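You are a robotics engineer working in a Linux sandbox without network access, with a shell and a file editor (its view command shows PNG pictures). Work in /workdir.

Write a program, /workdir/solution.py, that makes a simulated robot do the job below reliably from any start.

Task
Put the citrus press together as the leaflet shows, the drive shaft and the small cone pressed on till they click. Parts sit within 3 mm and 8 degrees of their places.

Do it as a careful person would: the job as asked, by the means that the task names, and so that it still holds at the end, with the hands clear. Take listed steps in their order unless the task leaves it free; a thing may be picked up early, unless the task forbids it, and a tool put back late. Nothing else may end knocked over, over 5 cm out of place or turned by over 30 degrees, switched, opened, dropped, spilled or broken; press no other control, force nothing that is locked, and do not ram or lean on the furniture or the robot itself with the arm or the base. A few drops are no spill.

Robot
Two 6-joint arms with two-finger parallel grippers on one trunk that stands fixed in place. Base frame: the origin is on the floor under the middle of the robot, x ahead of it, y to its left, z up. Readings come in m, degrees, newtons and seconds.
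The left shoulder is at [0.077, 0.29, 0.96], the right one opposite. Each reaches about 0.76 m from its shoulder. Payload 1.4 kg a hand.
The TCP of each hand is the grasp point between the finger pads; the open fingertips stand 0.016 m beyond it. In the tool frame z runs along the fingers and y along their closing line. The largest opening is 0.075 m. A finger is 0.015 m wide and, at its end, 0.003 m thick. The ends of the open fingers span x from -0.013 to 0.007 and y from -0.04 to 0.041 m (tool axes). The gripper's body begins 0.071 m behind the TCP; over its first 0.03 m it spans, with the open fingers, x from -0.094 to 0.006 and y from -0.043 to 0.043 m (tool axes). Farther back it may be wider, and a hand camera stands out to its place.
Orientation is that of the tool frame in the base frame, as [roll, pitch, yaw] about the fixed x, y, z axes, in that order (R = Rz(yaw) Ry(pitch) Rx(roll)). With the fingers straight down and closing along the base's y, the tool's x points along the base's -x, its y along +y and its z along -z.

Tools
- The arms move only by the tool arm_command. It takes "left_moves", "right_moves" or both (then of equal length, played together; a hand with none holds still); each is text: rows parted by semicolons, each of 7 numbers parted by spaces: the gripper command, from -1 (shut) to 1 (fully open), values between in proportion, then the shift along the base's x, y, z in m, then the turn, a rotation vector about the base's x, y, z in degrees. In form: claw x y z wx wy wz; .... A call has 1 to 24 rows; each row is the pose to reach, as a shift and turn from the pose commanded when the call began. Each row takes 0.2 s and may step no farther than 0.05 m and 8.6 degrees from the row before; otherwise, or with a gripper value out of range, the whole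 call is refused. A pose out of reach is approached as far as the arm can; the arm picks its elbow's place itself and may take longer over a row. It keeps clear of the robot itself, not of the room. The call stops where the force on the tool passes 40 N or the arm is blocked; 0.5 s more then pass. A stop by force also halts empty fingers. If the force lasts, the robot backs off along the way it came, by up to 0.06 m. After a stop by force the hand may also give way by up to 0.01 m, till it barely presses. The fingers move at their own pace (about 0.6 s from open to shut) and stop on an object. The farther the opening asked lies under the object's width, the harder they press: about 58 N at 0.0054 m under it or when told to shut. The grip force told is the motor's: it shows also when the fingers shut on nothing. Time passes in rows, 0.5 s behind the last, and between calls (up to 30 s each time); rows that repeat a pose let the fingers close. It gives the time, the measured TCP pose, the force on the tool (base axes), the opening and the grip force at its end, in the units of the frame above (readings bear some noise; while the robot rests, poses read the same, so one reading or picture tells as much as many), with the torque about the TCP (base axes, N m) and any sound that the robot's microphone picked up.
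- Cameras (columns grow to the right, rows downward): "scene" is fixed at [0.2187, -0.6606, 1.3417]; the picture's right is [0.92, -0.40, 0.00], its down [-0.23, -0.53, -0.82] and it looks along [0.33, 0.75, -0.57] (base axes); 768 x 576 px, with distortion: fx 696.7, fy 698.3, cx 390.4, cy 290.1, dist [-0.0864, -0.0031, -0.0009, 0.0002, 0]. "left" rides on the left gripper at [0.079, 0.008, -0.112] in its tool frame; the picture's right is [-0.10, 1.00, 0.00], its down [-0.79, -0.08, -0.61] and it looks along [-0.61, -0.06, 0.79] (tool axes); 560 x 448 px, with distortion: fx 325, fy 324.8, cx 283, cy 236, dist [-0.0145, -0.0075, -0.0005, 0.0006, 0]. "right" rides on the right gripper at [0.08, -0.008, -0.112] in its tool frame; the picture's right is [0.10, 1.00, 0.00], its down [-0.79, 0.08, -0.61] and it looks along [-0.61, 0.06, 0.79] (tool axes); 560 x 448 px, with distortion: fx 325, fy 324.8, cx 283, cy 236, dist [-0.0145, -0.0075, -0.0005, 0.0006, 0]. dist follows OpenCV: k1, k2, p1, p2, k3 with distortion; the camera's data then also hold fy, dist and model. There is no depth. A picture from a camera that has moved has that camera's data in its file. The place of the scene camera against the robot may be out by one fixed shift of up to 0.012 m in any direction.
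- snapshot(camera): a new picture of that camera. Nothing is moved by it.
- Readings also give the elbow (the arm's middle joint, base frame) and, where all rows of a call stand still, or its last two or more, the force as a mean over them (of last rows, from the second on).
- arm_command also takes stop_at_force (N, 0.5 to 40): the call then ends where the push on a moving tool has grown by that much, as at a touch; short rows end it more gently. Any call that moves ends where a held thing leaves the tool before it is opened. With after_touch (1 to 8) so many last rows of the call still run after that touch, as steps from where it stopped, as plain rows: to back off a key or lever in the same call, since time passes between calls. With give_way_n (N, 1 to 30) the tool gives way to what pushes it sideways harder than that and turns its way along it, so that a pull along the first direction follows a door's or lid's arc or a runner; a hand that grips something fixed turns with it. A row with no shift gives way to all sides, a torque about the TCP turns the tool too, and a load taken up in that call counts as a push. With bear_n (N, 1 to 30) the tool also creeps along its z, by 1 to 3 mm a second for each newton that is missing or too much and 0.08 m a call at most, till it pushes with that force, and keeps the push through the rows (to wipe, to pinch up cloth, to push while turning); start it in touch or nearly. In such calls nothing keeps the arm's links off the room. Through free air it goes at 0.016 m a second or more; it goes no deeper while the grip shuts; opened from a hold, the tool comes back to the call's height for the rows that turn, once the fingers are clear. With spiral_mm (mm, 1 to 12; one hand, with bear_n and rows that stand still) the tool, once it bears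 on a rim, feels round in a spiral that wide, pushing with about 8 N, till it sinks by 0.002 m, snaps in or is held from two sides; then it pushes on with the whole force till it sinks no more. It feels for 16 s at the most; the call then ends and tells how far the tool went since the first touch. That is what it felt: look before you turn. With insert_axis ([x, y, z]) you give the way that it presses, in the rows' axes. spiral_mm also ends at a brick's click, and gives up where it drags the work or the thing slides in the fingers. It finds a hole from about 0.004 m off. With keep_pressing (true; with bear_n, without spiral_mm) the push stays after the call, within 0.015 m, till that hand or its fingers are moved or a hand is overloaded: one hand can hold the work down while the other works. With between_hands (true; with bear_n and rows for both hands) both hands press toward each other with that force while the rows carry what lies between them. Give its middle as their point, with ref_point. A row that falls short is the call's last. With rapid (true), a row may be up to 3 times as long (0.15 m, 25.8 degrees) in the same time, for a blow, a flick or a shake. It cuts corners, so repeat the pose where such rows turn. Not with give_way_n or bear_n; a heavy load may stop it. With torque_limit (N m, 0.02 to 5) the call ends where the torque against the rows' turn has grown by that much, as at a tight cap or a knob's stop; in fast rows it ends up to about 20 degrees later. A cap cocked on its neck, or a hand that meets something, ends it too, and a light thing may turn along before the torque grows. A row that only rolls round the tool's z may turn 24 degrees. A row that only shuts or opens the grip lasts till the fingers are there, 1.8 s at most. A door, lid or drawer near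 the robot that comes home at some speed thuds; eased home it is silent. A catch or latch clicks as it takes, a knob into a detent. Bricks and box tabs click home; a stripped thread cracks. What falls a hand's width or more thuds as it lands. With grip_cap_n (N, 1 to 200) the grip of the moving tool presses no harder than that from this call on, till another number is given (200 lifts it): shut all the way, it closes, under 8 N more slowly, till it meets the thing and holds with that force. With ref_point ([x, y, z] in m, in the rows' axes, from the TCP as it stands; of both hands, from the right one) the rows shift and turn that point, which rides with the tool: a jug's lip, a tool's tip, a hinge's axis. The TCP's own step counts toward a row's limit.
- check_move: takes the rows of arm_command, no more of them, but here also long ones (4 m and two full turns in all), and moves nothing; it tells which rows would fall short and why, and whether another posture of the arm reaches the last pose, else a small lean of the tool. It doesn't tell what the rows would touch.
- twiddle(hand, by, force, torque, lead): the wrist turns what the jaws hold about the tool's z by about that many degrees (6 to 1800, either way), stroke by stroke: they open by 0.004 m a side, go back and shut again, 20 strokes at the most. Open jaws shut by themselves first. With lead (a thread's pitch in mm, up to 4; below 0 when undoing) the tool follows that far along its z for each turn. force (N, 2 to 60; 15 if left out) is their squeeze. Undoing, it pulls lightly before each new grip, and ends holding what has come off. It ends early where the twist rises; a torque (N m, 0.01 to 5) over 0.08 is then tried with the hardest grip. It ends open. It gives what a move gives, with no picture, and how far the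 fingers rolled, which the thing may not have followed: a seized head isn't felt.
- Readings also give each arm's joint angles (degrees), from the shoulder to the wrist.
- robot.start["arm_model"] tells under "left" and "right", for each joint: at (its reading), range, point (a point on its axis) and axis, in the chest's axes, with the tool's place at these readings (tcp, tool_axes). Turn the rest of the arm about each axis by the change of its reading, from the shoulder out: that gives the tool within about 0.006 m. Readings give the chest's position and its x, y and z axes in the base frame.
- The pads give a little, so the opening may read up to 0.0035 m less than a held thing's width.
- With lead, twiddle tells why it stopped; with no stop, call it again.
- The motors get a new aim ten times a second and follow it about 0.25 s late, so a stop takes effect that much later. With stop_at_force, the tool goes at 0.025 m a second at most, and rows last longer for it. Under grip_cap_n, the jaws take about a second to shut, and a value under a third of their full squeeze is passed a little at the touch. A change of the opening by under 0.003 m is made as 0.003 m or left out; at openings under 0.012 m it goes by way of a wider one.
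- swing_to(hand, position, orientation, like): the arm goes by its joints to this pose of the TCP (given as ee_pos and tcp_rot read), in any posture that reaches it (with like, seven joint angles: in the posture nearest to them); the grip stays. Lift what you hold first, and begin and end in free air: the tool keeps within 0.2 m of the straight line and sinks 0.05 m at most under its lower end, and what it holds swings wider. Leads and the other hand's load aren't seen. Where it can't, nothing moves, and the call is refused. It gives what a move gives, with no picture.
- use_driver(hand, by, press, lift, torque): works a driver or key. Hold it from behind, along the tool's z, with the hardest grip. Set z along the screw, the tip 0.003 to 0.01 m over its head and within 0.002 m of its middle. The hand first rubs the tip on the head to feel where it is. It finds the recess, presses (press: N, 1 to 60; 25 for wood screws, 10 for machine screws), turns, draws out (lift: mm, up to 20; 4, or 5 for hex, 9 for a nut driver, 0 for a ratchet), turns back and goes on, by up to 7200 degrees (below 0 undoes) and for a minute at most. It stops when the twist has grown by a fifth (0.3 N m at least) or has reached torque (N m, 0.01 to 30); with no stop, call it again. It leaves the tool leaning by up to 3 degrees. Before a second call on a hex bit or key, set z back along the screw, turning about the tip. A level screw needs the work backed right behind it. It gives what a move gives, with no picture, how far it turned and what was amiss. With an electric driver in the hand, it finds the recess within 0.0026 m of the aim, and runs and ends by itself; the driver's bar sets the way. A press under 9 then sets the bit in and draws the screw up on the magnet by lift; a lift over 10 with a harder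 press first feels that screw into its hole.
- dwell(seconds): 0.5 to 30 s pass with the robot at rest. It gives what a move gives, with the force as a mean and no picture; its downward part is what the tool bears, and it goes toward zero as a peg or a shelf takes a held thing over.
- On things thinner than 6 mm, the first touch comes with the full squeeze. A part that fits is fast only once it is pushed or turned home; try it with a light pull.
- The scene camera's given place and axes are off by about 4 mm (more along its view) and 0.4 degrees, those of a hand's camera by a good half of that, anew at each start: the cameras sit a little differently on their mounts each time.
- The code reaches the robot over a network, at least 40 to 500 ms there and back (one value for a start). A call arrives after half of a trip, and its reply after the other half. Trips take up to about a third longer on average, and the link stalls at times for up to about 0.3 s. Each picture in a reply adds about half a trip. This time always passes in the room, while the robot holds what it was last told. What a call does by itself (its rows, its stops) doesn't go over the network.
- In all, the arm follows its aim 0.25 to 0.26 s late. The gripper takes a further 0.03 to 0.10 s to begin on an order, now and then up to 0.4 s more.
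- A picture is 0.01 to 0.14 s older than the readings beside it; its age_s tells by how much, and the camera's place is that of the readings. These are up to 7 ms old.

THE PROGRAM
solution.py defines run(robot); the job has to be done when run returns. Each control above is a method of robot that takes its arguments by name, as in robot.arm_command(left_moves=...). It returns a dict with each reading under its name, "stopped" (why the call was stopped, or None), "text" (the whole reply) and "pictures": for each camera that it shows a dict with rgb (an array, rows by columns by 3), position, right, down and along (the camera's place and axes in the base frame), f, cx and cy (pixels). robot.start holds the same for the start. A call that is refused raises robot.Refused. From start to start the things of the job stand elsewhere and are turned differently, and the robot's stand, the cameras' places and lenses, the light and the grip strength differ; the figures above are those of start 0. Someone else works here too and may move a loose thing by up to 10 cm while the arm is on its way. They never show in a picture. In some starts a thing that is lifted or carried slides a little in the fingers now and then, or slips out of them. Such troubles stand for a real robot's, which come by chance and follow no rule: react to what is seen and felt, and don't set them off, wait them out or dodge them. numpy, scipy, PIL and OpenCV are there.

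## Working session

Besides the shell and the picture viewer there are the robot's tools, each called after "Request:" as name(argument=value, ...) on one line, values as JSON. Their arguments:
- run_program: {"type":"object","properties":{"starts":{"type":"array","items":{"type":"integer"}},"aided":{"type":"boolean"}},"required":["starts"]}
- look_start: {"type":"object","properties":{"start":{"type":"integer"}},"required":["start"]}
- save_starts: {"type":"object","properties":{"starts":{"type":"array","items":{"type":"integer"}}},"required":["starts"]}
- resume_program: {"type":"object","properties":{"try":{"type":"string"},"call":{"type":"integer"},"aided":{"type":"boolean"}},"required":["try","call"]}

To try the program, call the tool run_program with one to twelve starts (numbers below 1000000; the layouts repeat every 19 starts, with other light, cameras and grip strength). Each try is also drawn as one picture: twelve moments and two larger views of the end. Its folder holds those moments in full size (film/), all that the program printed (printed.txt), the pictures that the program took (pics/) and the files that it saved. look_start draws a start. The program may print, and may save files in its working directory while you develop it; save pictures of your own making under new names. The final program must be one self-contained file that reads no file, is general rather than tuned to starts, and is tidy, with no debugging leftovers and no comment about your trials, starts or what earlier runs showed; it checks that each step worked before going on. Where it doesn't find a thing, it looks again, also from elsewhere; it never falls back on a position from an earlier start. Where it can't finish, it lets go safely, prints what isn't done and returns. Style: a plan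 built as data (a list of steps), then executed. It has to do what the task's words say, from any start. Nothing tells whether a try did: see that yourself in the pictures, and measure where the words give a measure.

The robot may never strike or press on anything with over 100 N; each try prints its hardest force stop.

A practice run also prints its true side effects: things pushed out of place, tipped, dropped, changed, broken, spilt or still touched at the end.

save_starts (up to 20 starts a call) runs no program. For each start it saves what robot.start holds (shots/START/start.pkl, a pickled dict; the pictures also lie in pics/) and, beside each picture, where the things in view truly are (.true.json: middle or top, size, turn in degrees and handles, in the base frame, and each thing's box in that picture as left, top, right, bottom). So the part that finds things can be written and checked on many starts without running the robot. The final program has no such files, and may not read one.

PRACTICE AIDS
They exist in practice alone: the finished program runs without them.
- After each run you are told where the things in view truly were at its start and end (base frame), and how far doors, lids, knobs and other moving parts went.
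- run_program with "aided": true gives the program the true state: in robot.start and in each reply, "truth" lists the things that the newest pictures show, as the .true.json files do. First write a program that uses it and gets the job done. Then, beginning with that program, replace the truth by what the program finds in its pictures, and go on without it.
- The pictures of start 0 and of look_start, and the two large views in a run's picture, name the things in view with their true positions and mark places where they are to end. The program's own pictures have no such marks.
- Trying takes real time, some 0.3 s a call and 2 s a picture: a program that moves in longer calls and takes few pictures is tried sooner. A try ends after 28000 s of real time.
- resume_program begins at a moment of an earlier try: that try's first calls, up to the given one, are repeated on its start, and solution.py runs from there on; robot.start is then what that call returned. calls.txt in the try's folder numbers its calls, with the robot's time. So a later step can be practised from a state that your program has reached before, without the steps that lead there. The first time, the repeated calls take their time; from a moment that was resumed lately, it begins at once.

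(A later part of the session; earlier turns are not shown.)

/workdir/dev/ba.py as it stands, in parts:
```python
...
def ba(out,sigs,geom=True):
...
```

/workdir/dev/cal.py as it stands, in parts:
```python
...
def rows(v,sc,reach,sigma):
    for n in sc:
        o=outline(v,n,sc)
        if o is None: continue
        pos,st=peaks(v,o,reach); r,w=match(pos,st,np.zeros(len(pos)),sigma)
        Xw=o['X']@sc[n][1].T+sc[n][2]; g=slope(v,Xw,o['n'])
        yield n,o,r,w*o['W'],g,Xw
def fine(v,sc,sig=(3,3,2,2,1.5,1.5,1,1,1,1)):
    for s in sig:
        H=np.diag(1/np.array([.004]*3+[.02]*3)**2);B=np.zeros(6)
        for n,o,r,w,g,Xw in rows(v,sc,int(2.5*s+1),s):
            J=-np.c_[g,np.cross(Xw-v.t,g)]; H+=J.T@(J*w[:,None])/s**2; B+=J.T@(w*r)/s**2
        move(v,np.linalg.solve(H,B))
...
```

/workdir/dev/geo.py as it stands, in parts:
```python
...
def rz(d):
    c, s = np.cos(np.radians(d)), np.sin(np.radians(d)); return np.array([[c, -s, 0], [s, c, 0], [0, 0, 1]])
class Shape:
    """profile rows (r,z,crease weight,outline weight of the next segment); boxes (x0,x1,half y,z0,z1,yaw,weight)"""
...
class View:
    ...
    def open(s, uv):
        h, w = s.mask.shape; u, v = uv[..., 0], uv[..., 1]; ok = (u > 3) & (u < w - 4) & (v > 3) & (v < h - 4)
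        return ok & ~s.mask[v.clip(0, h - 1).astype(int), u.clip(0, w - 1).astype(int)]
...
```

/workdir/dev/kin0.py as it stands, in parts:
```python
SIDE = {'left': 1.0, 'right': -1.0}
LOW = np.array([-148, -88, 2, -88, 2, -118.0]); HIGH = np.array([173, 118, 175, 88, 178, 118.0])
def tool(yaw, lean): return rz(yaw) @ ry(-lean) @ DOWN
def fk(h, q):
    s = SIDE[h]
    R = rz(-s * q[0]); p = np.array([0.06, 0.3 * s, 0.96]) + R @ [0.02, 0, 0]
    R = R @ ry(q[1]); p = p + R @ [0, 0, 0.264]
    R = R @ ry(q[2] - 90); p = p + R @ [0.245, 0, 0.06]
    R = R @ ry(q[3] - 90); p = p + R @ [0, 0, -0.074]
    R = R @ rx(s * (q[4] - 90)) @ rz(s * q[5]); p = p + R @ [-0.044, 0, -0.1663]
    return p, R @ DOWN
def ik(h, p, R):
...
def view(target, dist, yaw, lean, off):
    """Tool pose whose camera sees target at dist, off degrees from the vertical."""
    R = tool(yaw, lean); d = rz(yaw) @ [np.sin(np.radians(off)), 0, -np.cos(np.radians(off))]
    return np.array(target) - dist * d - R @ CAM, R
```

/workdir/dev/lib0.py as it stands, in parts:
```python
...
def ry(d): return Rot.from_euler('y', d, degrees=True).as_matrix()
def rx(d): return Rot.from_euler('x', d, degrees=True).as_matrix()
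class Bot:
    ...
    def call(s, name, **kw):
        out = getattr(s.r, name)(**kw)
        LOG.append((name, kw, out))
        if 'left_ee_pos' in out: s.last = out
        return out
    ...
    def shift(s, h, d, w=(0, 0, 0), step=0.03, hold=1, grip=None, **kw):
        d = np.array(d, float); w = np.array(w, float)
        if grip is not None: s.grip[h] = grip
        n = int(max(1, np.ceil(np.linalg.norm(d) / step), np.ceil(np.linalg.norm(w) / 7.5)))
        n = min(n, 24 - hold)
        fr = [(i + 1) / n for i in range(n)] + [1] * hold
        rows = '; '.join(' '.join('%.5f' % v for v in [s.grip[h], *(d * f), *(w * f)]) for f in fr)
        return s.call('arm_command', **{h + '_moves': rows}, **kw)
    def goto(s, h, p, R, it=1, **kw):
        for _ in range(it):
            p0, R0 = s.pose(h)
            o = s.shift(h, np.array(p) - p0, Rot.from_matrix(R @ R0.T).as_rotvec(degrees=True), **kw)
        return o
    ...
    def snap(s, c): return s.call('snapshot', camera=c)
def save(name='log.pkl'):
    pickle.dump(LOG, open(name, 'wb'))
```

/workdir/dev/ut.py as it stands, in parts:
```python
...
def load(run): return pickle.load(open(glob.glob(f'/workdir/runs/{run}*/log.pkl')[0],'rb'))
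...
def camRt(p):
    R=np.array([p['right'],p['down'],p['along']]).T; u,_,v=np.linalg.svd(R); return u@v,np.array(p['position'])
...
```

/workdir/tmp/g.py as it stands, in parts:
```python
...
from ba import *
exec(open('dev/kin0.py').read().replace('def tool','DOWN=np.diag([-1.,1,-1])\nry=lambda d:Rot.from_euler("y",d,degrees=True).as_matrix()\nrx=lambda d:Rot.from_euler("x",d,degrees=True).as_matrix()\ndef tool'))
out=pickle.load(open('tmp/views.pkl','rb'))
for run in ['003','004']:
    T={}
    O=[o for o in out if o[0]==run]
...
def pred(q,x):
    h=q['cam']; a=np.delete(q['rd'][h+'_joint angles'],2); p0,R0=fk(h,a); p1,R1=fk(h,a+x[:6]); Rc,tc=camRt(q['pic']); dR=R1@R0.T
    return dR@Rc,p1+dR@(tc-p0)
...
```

View /workdir/tmp/a.png

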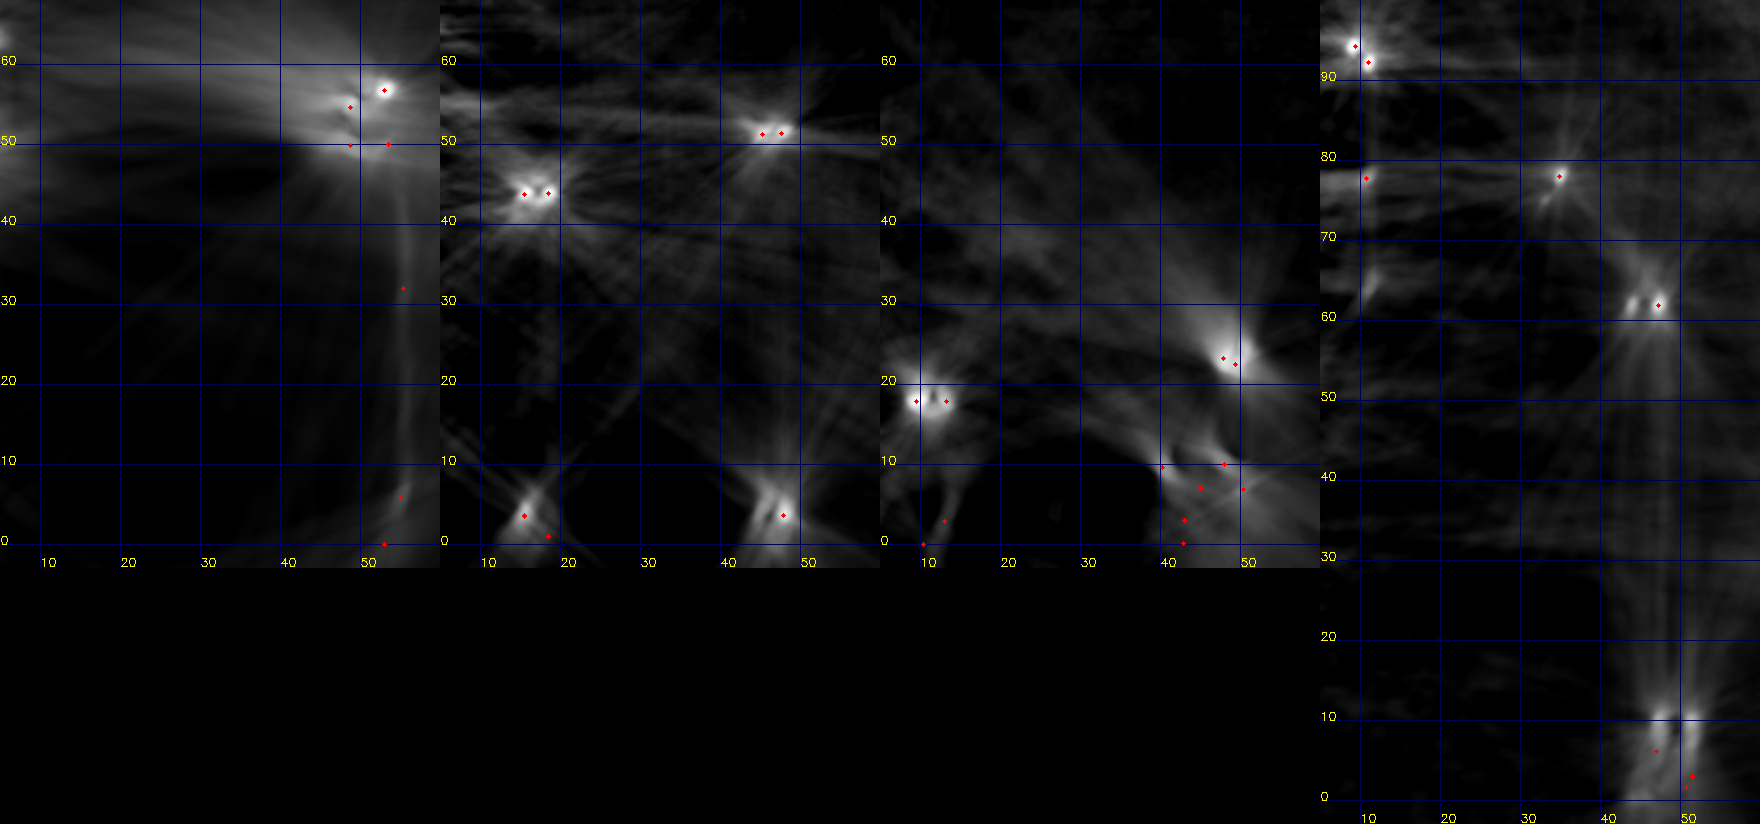

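```bash
cd /workdir; cat > dev/shapes.py <<'E'
from geo import Shape
SH = {
 'citrus press base': Shape([(51,0,0,0),(55,6,1,1),(55.2,40,0,1),(53.3,50,0,1),(53,57,1,0),(50.3,57,1,0),(48.8,55,1,0),(48.8,50,1,0),(0,50,0,0)], [(-4,4,4,50,63,0,1)]),
 'seal ring': Shape([(15,0.8,1,1),(15,10.2,1,0),(9.6,10.2,1,0),(9.6,0.8,1,0)]),
 'drive shaft': Shape([(0,0,0,0),(9,0,1,1),(9,66.2,1,0),(0,66.2,0,0)], [(-5,5,5,66.2,90.2,0,1)]),
 'shaft holder': Shape([(26,0,1,1),(26,5,1,0),(13.8,5,1,1),(13.8,22,1,0),(10.4,22,1,0),(10.4,5,0,0)]),
 'small cone': Shape([(24.5,0.3,1,0),(24.5,2.6,1,0),(21,2.8,1,1),(21,13.5,1,.3),(16,23,0,.3),(9,33,0,.3),(2.4,38,0,0),(0,38,0,0)]),
 'large cone': Shape([(29,0,1,1),(29,12,1,.3),(23.5,26,0,.3),(13.7,41,0,.3),(2.8,49.5,0,0),(0,49.5,0,0)]),
 'pulp wiper': Shape([(0,15,0,0),(12,15,1,1),(12,27,1,0),(0,27,0,0)], [b for a in (0,90,180,270) for b in ((12,27,1.4,15,24,a,1),(14.6,37,1.4,0,15,a,1))]+[(-5.3,5.3,5.3,26.9,27,0,1)]),
 'juice jug': Shape([(18.5,0,0,0),(48,0,0,0),(48,3.5,1,1),(48,51.6,1,0),(45.3,51.6,1,0),(45.3,3.5,1,0),(18.6,3.5,0,1),(18.6,44,1,0),(15.6,44,1,0),(15.6,3.5,1,0)], [(49,71,7,42,49.5,0,1),(65.3,71,7,13,42,0,1)], clear=True),
 'pulp strainer': Shape([(43.5,0,1,0),(44.5,7,0,0),(51,7,1,1),(51,23.5,1,0),(48,23.5,1,0),(48,10,1,0),(40.5,10,1,0),(40.5,3,0,0),(13.2,3,1,1),(13.2,18,1,0),(9.6,18,1,0),(9.6,0,0,0)]),
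 'dust cover': Shape([(45,0,1,0),(47,9,0,0),(51.5,10.5,1,0),(47.2,10.5,1,1),(47.2,62,1,1),(35,78,1,0),(11,78,1,1),(11,92.2,1,0),(9.3,94.2,1,0),(0,94.2,0,0)], clear=True),
}
E
cat > tmp/g2.py <<'E'
import sys; sys.path.insert(0,'dev')
from ba import *
out,_=pickle.load(open('tmp/views2.pkl','rb'))
for run,q,v,sc in out:
    for n in sc: sc[n]=(SH[n],)+sc[n][1:]
    fine(v,sc,(2,1.5,1,1))
ba(out,[1.5,1.2,1,1,1,.8,.8,.8,.7,.7])
pickle.dump((out,SH),open('tmp/views3.pkl','wb'))
E
python3 tmp/g2.py
cat > tmp/g3.py <<'E'
import sys; sys.path.insert(0,'dev')
from ba import *
exec(open('dev/kin0.py').read().replace('def tool','DOWN=np.diag([-1.,1,-1])\nry=lambda d:Rot.from_euler("y",d,degrees=True).as_matrix()\nrx=lambda d:Rot.from_euler("x",d,degrees=True).as_matrix()\ndef tool'))
out,S=pickle.load(open('tmp/views3.pkl','rb'))
def grav(h,a):
    def U(a):
        s=SIDE[h];R = rz(-s * a[0]); p=np.zeros(3); u=0
        R = R @ ry(a[1]); u+=1.4*(p+R@[0,0,.132])[2]; p = p + R @ [0, 0, 0.264]
        R = R @ ry(a[2] - 90); u+=1.0*(p+R@[.12,0,.05])[2]; p = p + R @ [0.245, 0, 0.06]
        R = R @ ry(a[3] - 90); u+=.45*(p+R@[0,0,-.06])[2]; p = p + R @ [0, 0, -0.074]
        R = R @ rx(s * (a[4] - 90)) @ rz(s * a[5]); u+=.9*(p+R@[0,0,-.06])[2]
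        return u*9.81
    return -np.array([U(a+e*.01)-U(a-e*.01) for e in np.eye(6)])/np.radians(.02)
def pred(q,x,mode):
    h=q['cam']; a=np.delete(q['rd'][h+'_joint angles'],2); p0,R0=fk(h,a); g=q.setdefault('g',grav(h,a)); d=x[:6].copy()
    if mode>=2: d+=x[12:18]*g
    if mode>=3: d+=x[18:24]*np.radians(a-[25,35,90,30,90,0])
    p1,R1=fk(h,a+d); Rc,tc=camRt(q['pic']); dR=R1@R0.T; R,t=dR@Rc,p1+dR@(tc-p0)
    if mode>=1: t=t+R1@x[6:9]/1e3; R=R@Rot.from_rotvec(x[9:12],degrees=True).as_matrix()
    return R,t
for run,h in [('003','right'),('004','right'),('004','left')]:
  O=[o for o in out if o[0]==run and o[1]['cam']==h]
  for mode in range(4):
    def f(x):
        r=[]
        for _,q,v,sc in O:
            R,t=pred(q,x,mode); r+=[(t-v.t)*1e3/.5,Rot.from_matrix(R@v.R.T).as_rotvec(degrees=True)/0.12]
        return np.concatenate(r+[x/np.repeat([3,3,2,.4,.5,.5,1,1],3)])
    x=least_squares(f,np.zeros(24),loss='soft_l1').x; r=f(x)[:-24].reshape(-1,6)*np.repeat([.5,.12],3); print(run,h,mode,np.round(np.median(np.abs(r),0)*1.48,2),np.round(x[:6*mode+6],2))
    if mode==2: print(np.round(r,1).T)
E
python3 tmp/g3.py
```

```text
citrus press base (51.0,0.0 - -) (55.1,6.1 0.75/0.27 0.74/0.35) (55.1,40.0 - 0.78/0.33) (53.0,50.0 - 0.76/0.39) (53.0,56.9 0.77/0.34 -) (53.0,57.0 0.74/0.47 -) (48.7,54.8 0.68/0.44 -) (48.7,50.1 0.74/0.32 -) (0.0,50.0 - -)
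    box [-4.1  3.9  4.1 50.  63. ] 0.73/0.37
seal ring (14.9,1.2 0.84/0.25 0.84/0.22) (15.0,10.5 0.79/0.37 -) (9.5,10.6 0.80/0.39 -) (9.7,1.3 0.79/0.31 -)
drive shaft (0.0,0.0 - -) (9.1,-0.0 0.73/0.68 0.72/0.41) (9.0,66.4 0.62/0.41 -) (0.0,66.2 - -)
    box [-5.1  5.   5.  66.5 90.3] 0.65/0.36
shaft holder (25.7,-0.0 0.71/0.41 0.68/0.38) (26.1,5.3 0.79/0.22 -) (13.7,5.3 0.72/0.37 0.69/0.42) (14.0,22.0 0.68/0.38 -) (10.4,22.4 0.71/0.28 -) (10.4,5.0 - -)
small cone (24.5,0.7 0.81/0.28 -) (24.5,2.9 0.78/0.38 -) (20.7,3.2 0.76/0.34 0.68/0.47) (21.0,13.7 0.75/0.40 0.77/0.54) (16.3,23.0 - 0.77/0.47) (9.1,33.0 - 0.79/0.38) (2.8,38.0 - -) (0.0,38.0 - -)
large cone (28.7,0.5 0.78/0.37 0.80/0.38) (29.1,12.3 0.79/0.31 0.75/0.53) (23.8,26.0 - 0.69/0.61) (14.1,41.0 - 0.74/0.53) (3.5,49.5 - -) (0.0,49.5 - -)
pulp wiper (0.0,15.0 - -) (11.9,15.1 0.73/0.34 0.77/0.40) (12.0,27.2 0.75/0.29 -) (0.0,27.0 - -)
    box [11.9 26.9  1.4 15.4 23.9] 0.70/0.39
    box [14.6 37.   1.4  0.3 15.2] 0.72/0.36
    box [-5.3  5.2  5.3 27.2 27.2] 0.78/0.24
juice jug (18.5,0.0 - -) (48.0,0.0 - -) (48.0,3.6 0.69/0.37 0.62/0.52) (47.9,51.5 0.69/0.46 -) (45.0,51.1 0.67/0.50 -) (45.9,4.8 0.64/0.55 -) (18.0,3.5 - 0.58/0.49) (18.5,43.6 0.69/0.38 -) (15.6,43.5 0.72/0.36 -) (15.7,3.5 0.67/0.37 -)
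    box [48.4 71.7  6.6 41.9 49.8] 0.58/0.58
    box [65.6 70.8  6.9 12.1 42.2] 0.59/0.57
pulp strainer (41.4,-0.0 0.68/0.44 -) (44.5,7.0 - -) (50.5,7.1 0.64/0.46 0.67/0.52) (50.8,24.0 0.69/0.42 -) (48.1,23.1 0.72/0.38 -) (47.9,10.2 0.73/0.29 -) (40.4,9.6 0.74/0.30 -) (40.5,3.0 - -) (13.2,2.9 0.66/0.40 0.69/0.44) (13.3,18.0 0.74/0.35 -) (9.6,18.0 0.75/0.31 -) (9.6,0.0 - -)
dust cover (45.2,0.8 0.50/0.61 -) (47.0,9.0 - -) (51.3,10.1 0.61/0.44 -) (47.3,10.2 0.63/0.39 0.64/0.49) (47.3,62.3 0.66/0.43 0.68/0.34) (35.0,78.4 0.63/0.37 -) (10.9,78.2 0.48/0.54 0.63/0.47) (11.0,92.5 0.58/0.46 -) (9.1,94.5 0.53/0.54 -) (0.0,94.2 - -)
003 right 0 [1.99 1.98 0.95 0.26 0.16 0.15] [-1.29  1.57 -2.29  3.24 -2.05  0.12]
003 right 1 [0.88 1.08 1.33 0.12 0.25 0.15] [-0.84  1.18 -0.91  3.3  -2.39  0.43 -6.3  -1.03 -0.47 -1.07  0.03  0.15]
003 right 2 [1.05 0.98 1.   0.09 0.16 0.13] [-0.87  0.84 -1.83  3.36 -2.44  0.44 -6.42 -0.77  0.41 -1.   -0.03  0.08 -0.    0.02  0.2   0.14  1.16  0.  ]
[[ 0.2  0.9 -0.4  0.5 -0.7 -0.  -1.4  0.7 -2.5 -2.3 -0.4]
 [-0.8  2.   1.9  2.3 -0.8 -0.7 -0.2  0.5 -0.3  0.5 -0.5]
 [ 0.  -0.6 -0.7  0.4 -2.1 -2.  -2.   0.1  0.7  1.5  1.3]
 [ 0.1  0.2  0.  -0.1  0.   0.1 -0.1 -0.1 -0.1  0.1 -0.1]
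 [ 0.1  0.   0.1  0.   0.   0.1  0.2 -0.  -0.5 -0.8 -0.3]
 [ 0.1  0.1  0.1  0.  -0.1 -0.1 -0.   0.   0.  -0.1 -0.3]]
003 right 3 [0.74 0.54 1.19 0.07 0.11 0.13] [-0.99 -1.19 -0.39  3.14 -2.45  0.48 -5.89 -0.22 -0.19 -0.86 -0.09 -0.02  0.    0.25 -0.09  0.35  0.09 -0.   -0.35 -1.29 -0.13 -0.16 -1.53 -0.29]
004 right 0 [0.91 3.55 1.22 0.2  0.11 0.15] [ 0.42  1.22 -1.85  1.58  2.12 -1.56]
004 right 1 [1.12 2.17 0.79 0.18 0.12 0.13] [ 0.5   0.57 -0.65  0.97  2.19 -1.56 -3.47 -0.85  1.89  0.12 -0.    0.07]
004 right 2 [1.26 2.08 0.77 0.18 0.11 0.12] [ 0.48  0.35 -0.83  0.87  2.2  -1.56 -3.28 -0.56  2.37  0.05  0.01  0.06 -0.    0.02  0.02  0.37  0.11  0.  ]
[[ 0.4 -1.4 -0.2  0.3 -0.3 -2.  -0.9 -0.6  0.8  1.3  1.7 -1.5 -0.1 -1.3  0.2 -2.4]
 [-3.7 -1.3  0.4  0.8  1.1 -0.   1.2  0.6 -3.2 -2.5 -2.6  2.2 -1.6 -4.3 -2.1 -0. ]
 [ 0.5 -1.5 -1.1 -0.  -0.2 -0.5 -0.1 -0.  -0.3  0.4  0.8  0.7 -0.2 -1.1  0.6  1.4]
 [ 0.2 -0.1  0.1  0.   0.1  0.2  0.2  0.1 -0.1 -0.1 -0.  -0.3 -0.1 -0.1  0.1  0.2]
 [ 0.   0.1  0.   0.1  0.2 -0.   0.   0.1 -0.1  0.1  0.2 -0.3 -0.1 -0.   0.1 -0.1]
 [ 0.2  0.1  0.   0.  -0.1  0.1  0.1 -0.2 -0.1  0.  -0.1  0.5  0.   0.  -0.2 -0.1]]
004 right 3 [0.82 1.21 0.64 0.18 0.08 0.15] [ 0.59 -0.13 -1.72  1.28  2.14 -1.54 -3.55 -0.5   2.64 -0.09 -0.08 -0.02  0.    0.09  0.14  0.24  0.18 -0.   -0.82  0.04  0.61  0.19 -0.31  0.04]
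004 left 0 [3.11 2.94 2.72 0.59 0.32 0.38] [-2.15  1.77 -1.61  2.42 -4.45  0.6 ]
004 left 1 [2.23 1.89 1.62 0.24 0.17 0.24] [-1.94  1.25 -1.92  3.03 -3.58  0.69  3.88  1.04  3.71  0.35 -0.67 -0.68]
004 left 2 [2.47 1.84 1.35 0.31 0.34 0.24] [-1.95  1.81 -2.17  2.93 -3.52  0.64  4.18  1.01  3.64  0.29 -0.66 -0.72  0.   -0.05  0.    0.32  0.3   0.  ]
[[-2.5 -4.2 -0.3 -0.5  1.9 -0.6  2.2  1.2 -3.1 -1.5 -3.4 -1.7  0.   1.2 -2.9 -2.8  0.3 -2.2  1. ]
 [ 0.1  0.9 -1.2 -1.7 -0.4 -2.5 -0.4 -3.8 -5.9  0.7  1.8 -0.5 -1.   8.5  0.8 -0.1  1.8 -1.7 -1.4]
 [ 0.4 -1.6 -0.   1.3  0.3 -0.5 -1.2  0.9  1.  -0.5 -1.2 -0.4  1.1 -0.9 -0.5  1.3 -0.   1.2  0.9]
 [-0.4 -0.3 -0.2  0.1  0.5 -0.3 -0.3  0.2  0.2  0.1 -0.1  0.2  0.4 -0.   0.1  0.2 -0.4 -0.1  0.2]
 [ 0.1 -0.3  0.2  0.2  0.1  0.4 -0.   0.2  0.1  0.3 -0.4 -0.   0.3 -0.5 -0.6  0.  -0.4 -0.3 -0.1]
 [-0.1 -0.1 -0.2 -0.  -0.  -0.  -0.4  0.2  0.3  0.1  0.1 -0.   0.3  0.5  0.2  0.4  0.2  0.   0.4]]
004 left 3 [1.47 1.98 1.46 0.24 0.15 0.17] [-1.99  0.13 -1.31  2.94 -3.35  0.69  3.45  0.94  5.49  0.01 -0.75 -0.75 -0.    0.15 -0.26  1.49 -0.29  0.   -0.42 -0.49  0.62  1.21 -0.88  0.05]
```

```bash
cd /workdir; cat > tmp/g4.py <<'E'
exec(open('tmp/g3.py').read().split('for run,h in')[0])
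LG={r:load(r) for r in('003','004')}
def play(run,q,wd=0.5):
    h=q['cam']; s=np.zeros(6);a0=None
    for n,kw,o in LG[run][:q['i']+1]:
        if h+'_joint angles' in o:
            a=np.delete(o[h+'_joint angles'],2)
            if a0 is not None: s=np.clip(s+(a-a0)/wd,-1,1)
            a0=a
    return s
def pred2(q,x):
    h=q['cam']; a=np.delete(q['rd'][h+'_joint angles'],2); p0,R0=fk(h,a); g=q.setdefault('g',grav(h,a)); d=x[:6]+x[12:18]*g+x[18:24]*q['s']+x[24:30]*np.radians(a-[25,35,90,30,90,0])
    p1,R1=fk(h,a+d); Rc,tc=camRt(q['pic']); dR=R1@R0.T; R,t=dR@Rc,p1+dR@(tc-p0)
    return R@Rot.from_rotvec(x[9:12],degrees=True).as_matrix(),t+R1@x[6:9]/1e3
for run,h in [('003','right'),('004','right'),('004','left')]:
  O=[o for o in out if o[0]==run and o[1]['cam']==h]
  for _,q,v,sc in O: q['s']=play(run,q)
  for gain in (1e-3,1):
    def f(x):
        r=[]
        for _,q,v,sc in O:
            R,t=pred2(q,x); r+=[(t-v.t)*1e3/.5,Rot.from_matrix(R@v.R.T).as_rotvec(degrees=True)/0.12]
        return np.concatenate(r+[x/np.repeat([3,3,3,.4,.5,.5,.5,.5,gain,gain],3)])
    x=least_squares(f,np.zeros(30),loss='soft_l1').x; r=f(x)[:-30].reshape(-1,6)*np.repeat([.5,.12],3); print(run,h,np.round(np.median(np.abs(r),0)*1.48,2)); print(np.round(x,2).reshape(-1,6))
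  print(np.round(r,1).T)
# focal length check
for run,h in [('003','right'),('004','right'),('004','left')]:
    num=np.zeros(3);den=np.zeros((3,3))
    for _,q,v,sc in [o for o in out if o[0]==run and o[1]['cam']==h]:
        H=np.zeros((9,9));B=np.zeros(9)
        for n,o,r,w,g,Xw in rows(v,sc,3,.8):
            J=np.c_[((o['uv']-[283,236])*o['n']).sum(1)/100,o['n'],-g,-np.cross(Xw-v.t,g)]; H+=J.T@(J*w[:,None]);B+=J.T@(w*r)
        K=H[:3,3:]@np.linalg.inv(H[3:,3:]); den+=H[:3,:3]-K@H[3:,:3]; num+=B[:3]-K@B[3:]
    print(run,h,'f%,cx,cy',np.linalg.solve(den,num))
E
python3 tmp/g4.py
```

```text
003 right [0.78 0.55 0.87 0.12 0.1  0.09]
[[-0.66 -0.13  0.87  3.4  -2.23  0.64]
 [-8.17 -2.04  1.01 -0.85  0.07  0.17]
 [ 0.    0.12 -0.35  0.24  1.51  0.  ]
 [-0.07 -0.43  0.09  0.02  0.1  -0.03]
 [ 0.    0.   -0.   -0.   -0.   -0.  ]]
003 right [0.79 0.6  0.9  0.08 0.09 0.06]
[[-0.82  0.59  0.88  3.51 -2.15  0.55]
 [-7.97 -1.    1.1  -0.81  0.11  0.16]
 [-0.    0.03 -0.34  0.17  0.09  0.  ]
 [-0.11 -0.48  0.14  0.1   0.12 -0.02]
 [ 0.19  0.54 -0.07 -0.15 -1.33 -0.04]]
[[ 0.3  0.  -0.1  0.7 -0.5 -0.4 -0.2  2.3 -1.1 -1.   0.6]
 [-1.6 -0.1  0.4  0.5 -0.5 -0.7  0.2  0.1  0.4 -0.3  0.5]
 [-0.  -0.   0.2  1.4 -0.9 -0.6 -0.7  0.1 -0.6  2.3  0.2]
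 [ 0.1  0.1 -0.1  0.   0.1  0.  -0.1 -0.1 -0.   0.  -0. ]
 [ 0.   0.1  0.1 -0.1 -0.   0.   0.   0.  -0.1 -0.6  0.2]
 [ 0.1  0.   0.   0.  -0.  -0.1  0.  -0.   0.1 -0.1 -0.1]]
004 right [1.06 2.13 0.55 0.16 0.12 0.16]
[[ 0.46  0.62 -0.86  0.79  2.22 -1.48]
 [-2.67 -0.48  1.77  0.08  0.05  0.05]
 [ 0.    0.02  0.02  0.39  0.13  0.  ]
 [-0.11 -0.14 -0.15 -0.08 -0.05 -0.11]
 [-0.   -0.    0.   -0.   -0.    0.  ]]
004 right [0.6  1.03 0.41 0.15 0.09 0.17]
[[ 0.6  -0.69 -1.49  1.14  2.22 -1.47]
 [-2.84 -0.57  3.3  -0.09 -0.01  0.01]
 [-0.    0.19  0.13  0.27  0.11  0.  ]
 [-0.03 -0.49 -0.29 -0.3  -0.04 -0.1 ]
 [-0.72 -0.41  0.78  0.14 -0.3   0.12]]
[[ 0.3 -0.9 -0.4 -0.2 -0.1 -1.3 -0.7 -0.4  0.9  0.4  0.2 -0.7  0.3 -0.1  1.3 -0.4]
 [-3.6 -0.9  0.4  0.4  0.5  0.1  1.2  0.2 -1.9 -0.9 -1.5  4.1 -0.4 -0.4 -1.6 -0.1]
 [ 0.4 -0.1 -0.5  0.1  0.   0.3 -0.3 -0.2  0.3  0.5  0.6 -0.2 -0.7 -1.2 -0.1  0.8]
 [-0.   0.1  0.1 -0.   0.1  0.2  0.1  0.1 -0.1 -0.1 -0.1 -0.1 -0.2 -0.3  0.1  0.3]
 [ 0.1 -0.1  0.   0.1  0.1 -0.1  0.   0.  -0.1  0.2  0.1 -0.9 -0.  -0.   0.1 -0. ]
 [-0.  -0.  -0.1  0.1 -0.1 -0.   0.  -0.3  0.1  0.1  0.1  0.7  0.2  0.2 -0.2 -0.1]]
004 left [2.04 1.83 1.21 0.28 0.33 0.14]
[[-2.02  2.17 -2.19  3.03 -3.52  0.87]
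 [ 3.95  1.04  3.19  0.26 -0.87 -0.51]
 [ 0.   -0.07  0.01  0.34  0.3  -0.  ]
 [-0.08 -0.1  -0.01  0.26 -0.05 -0.01]
 [-0.   -0.    0.    0.   -0.   -0.  ]]
004 left [1.28 1.8  1.05 0.21 0.21 0.18]
[[-1.97 -0.42 -1.02  2.91 -3.43  0.85]
 [ 3.77  1.49  5.43  0.05 -0.79 -0.59]
 [ 0.    0.23 -0.31  1.49 -0.37 -0.  ]
 [-0.05 -0.24 -0.17 -0.04 -0.02 -0.01]
 [-0.36 -1.16  0.71  1.22 -0.83  0.03]]
[[-3.5 -3.7 -0.3 -1.   0.6  0.6  2.4  0.7 -2.7 -0.8 -2.6 -1.1 -1.5 -0.2 -0.9 -0.2  0.2 -0.1  2.9]
 [ 0.1  0.7 -1.3 -1.2 -1.7 -2.4 -0.6 -3.4 -3.8 -0.1  1.4 -0.2 -0.5  7.8  0.8  0.   2.8 -1.  -1.8]
 [ 1.2 -1.9 -0.2  0.9  0.6 -0.8 -1.7  0.4  1.1  0.2 -1.7 -1.1  0.7  0.1 -1.   0.5 -0.7  0.3  0.2]
 [-0.2 -0.2 -0.1  0.1  0.7 -0.4 -0.3  0.2 -0.1 -0.1 -0.1  0.2  0.3  0.1  0.1  0.1 -0.1  0.   0.2]
 [ 0.6 -0.4  0.2  0.1  0.1  0.3 -0.   0.1  0.2  0.3 -0.4 -0.   0.1 -0.1 -0.4 -0.  -0.1 -0.1 -0.2]
 [-0.1 -0.1 -0.1 -0.  -0.1  0.1 -0.3  0.3  0.3  0.1 -0.  -0.   0.3  0.5  0.1  0.2  0.3  0.   0.4]]
003 right f%,cx,cy [0.1393 0.001  0.1057]
004 right f%,cx,cy [ 0.0282 -0.2732 -0.0138]
004 left f%,cx,cy [ 0.0447 -0.2217 -0.0182]
```

```bash
cd /workdir; cat > dev/e3.py <<'E'
def run(robot):
    b = Bot(robot)
    T = {t['name']: t for t in robot.start['truth']}
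    h = 'right'
    try:
        b.goto('left', [0.25, 0.45, 0.97], tool(30, 10))
        c = np.array(T['citrus press base']['centre']); az = np.degrees(np.arctan2(c[1] + 0.3, c[0] - 0.06))
        p, R = view(c, 0.23, az, 20, 40); print(p, ik(h, p, R))
        b.goto(h, p + [0, 0, 0.02], R); b.goto(h, p, R, hold=2)
        b.snap(h); b.snap(h); b.call('dwell', seconds=1); b.snap(h)
        for ax in (rz(az)[:, 1], rz(az)[:, 0], np.array([0, 0, 1.0])):
            for k, s in enumerate([1] * 4 + [-1] * 8 + [1] * 6 + [-1] * 2):
                b.shift(h, ax * s * 0.002, hold=2); b.snap(h)
        for g in (0.6, 0.2, -0.2, -0.6, -1):
            b.shift(h, [0, 0, 0], grip=g, hold=4); b.snap(h)
        b.snap('scene')
        b.shift(h, [0, 0, 0], grip=1, hold=4)
        b.goto(h, [0.3, -0.45, 0.92], tool(-20, 20), hold=3); b.snap(h); b.snap('scene')
        for g in (0.5, 0, -0.5, -1):
            b.shift(h, [0, 0, 0], grip=g, hold=4); b.snap(h)
        b.snap('scene')
    finally:
        save()
E
cat dev/lib0.py dev/kin0.py dev/e3.py > solution.py
```

```text
(no output)
```

Request:
run_program(starts=[10], aided=true)

```text
start 10: the program ran to its end; ended at 131 s after 151 calls; force stops 0; side effects: none; picture: runs/005_start10/film.png
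truly, at the start (base frame, m): citrus press base middle [0.514, -0.085, 0.772], turned -86.0 degrees; seal ring middle [0.346, 0.164, 0.745], turned 118.0 degrees; juice jug middle [0.579, 0.08, 0.766], turned 50.0 degrees; pulp strainer middle [0.58, -0.21, 0.752], turned -90.0 degrees; pulp wiper middle [0.445, 0.08, 0.753], turned -90.0 degrees; large cone middle [0.332, -0.164, 0.765], turned -63.0 degrees; dust cover middle [0.438, -0.223, 0.787], turned -88.0 degrees; drive shaft middle [0.362, 0.07, 0.79], turned -84.0 degrees; small cone middle [0.363, -0.037, 0.759], turned -102.0 degrees; shaft holder middle [0.362, 0.07, 0.751], turned -84.0 degrees; green jar lid middle [0.365, 0.33, 0.746], turned -90.0 degrees; clear dome middle [0.535, 0.255, 0.782], turned -90.0 degrees; red jar lid middle [0.365, 0.42, 0.746], turned -90.0 degrees; leaflet middle [0.719, -0.065, 0.885], turned -90.0 degrees
truly, at the end (base frame, m): citrus press base middle [0.514, -0.085, 0.772], turned -86.0 degrees; seal ring middle [0.346, 0.164, 0.745], turned 118.0 degrees; juice jug middle [0.579, 0.08, 0.766], turned 50.0 degrees; pulp strainer middle [0.58, -0.21, 0.752], turned -90.0 degrees; pulp wiper middle [0.445, 0.08, 0.753], turned -90.0 degrees; large cone middle [0.332, -0.164, 0.765], turned -63.0 degrees; dust cover middle [0.438, -0.223, 0.787], turned -88.0 degrees; drive shaft middle [0.362, 0.07, 0.79], turned -84.0 degrees; small cone middle [0.363, -0.037, 0.759], turned -102.0 degrees; red jar lid middle [0.365, 0.42, 0.746], turned -90.0 degrees; orange jar lid middle [0.365, 0.51, 0.746], turned -90.0 degrees; green jar lid middle [0.365, 0.33, 0.746], turned -90.0 degrees; orange yoghurt jar middle [0.428, 0.68, 0.773], turned -90.0 degrees;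 yoghurt maker middle [0.53, 0.475, 0.766], turned -90.0 degrees; blue yoghurt jar middle [0.51, 0.635, 0.773], turned -90.0 degrees; clear dome middle [0.535, 0.255, 0.782], turned -90.0 degrees
[ 0.4821 -0.1001  0.87  ] [25.3408 37.5346 79.6428 42.8227 90.     -0.    ]
```

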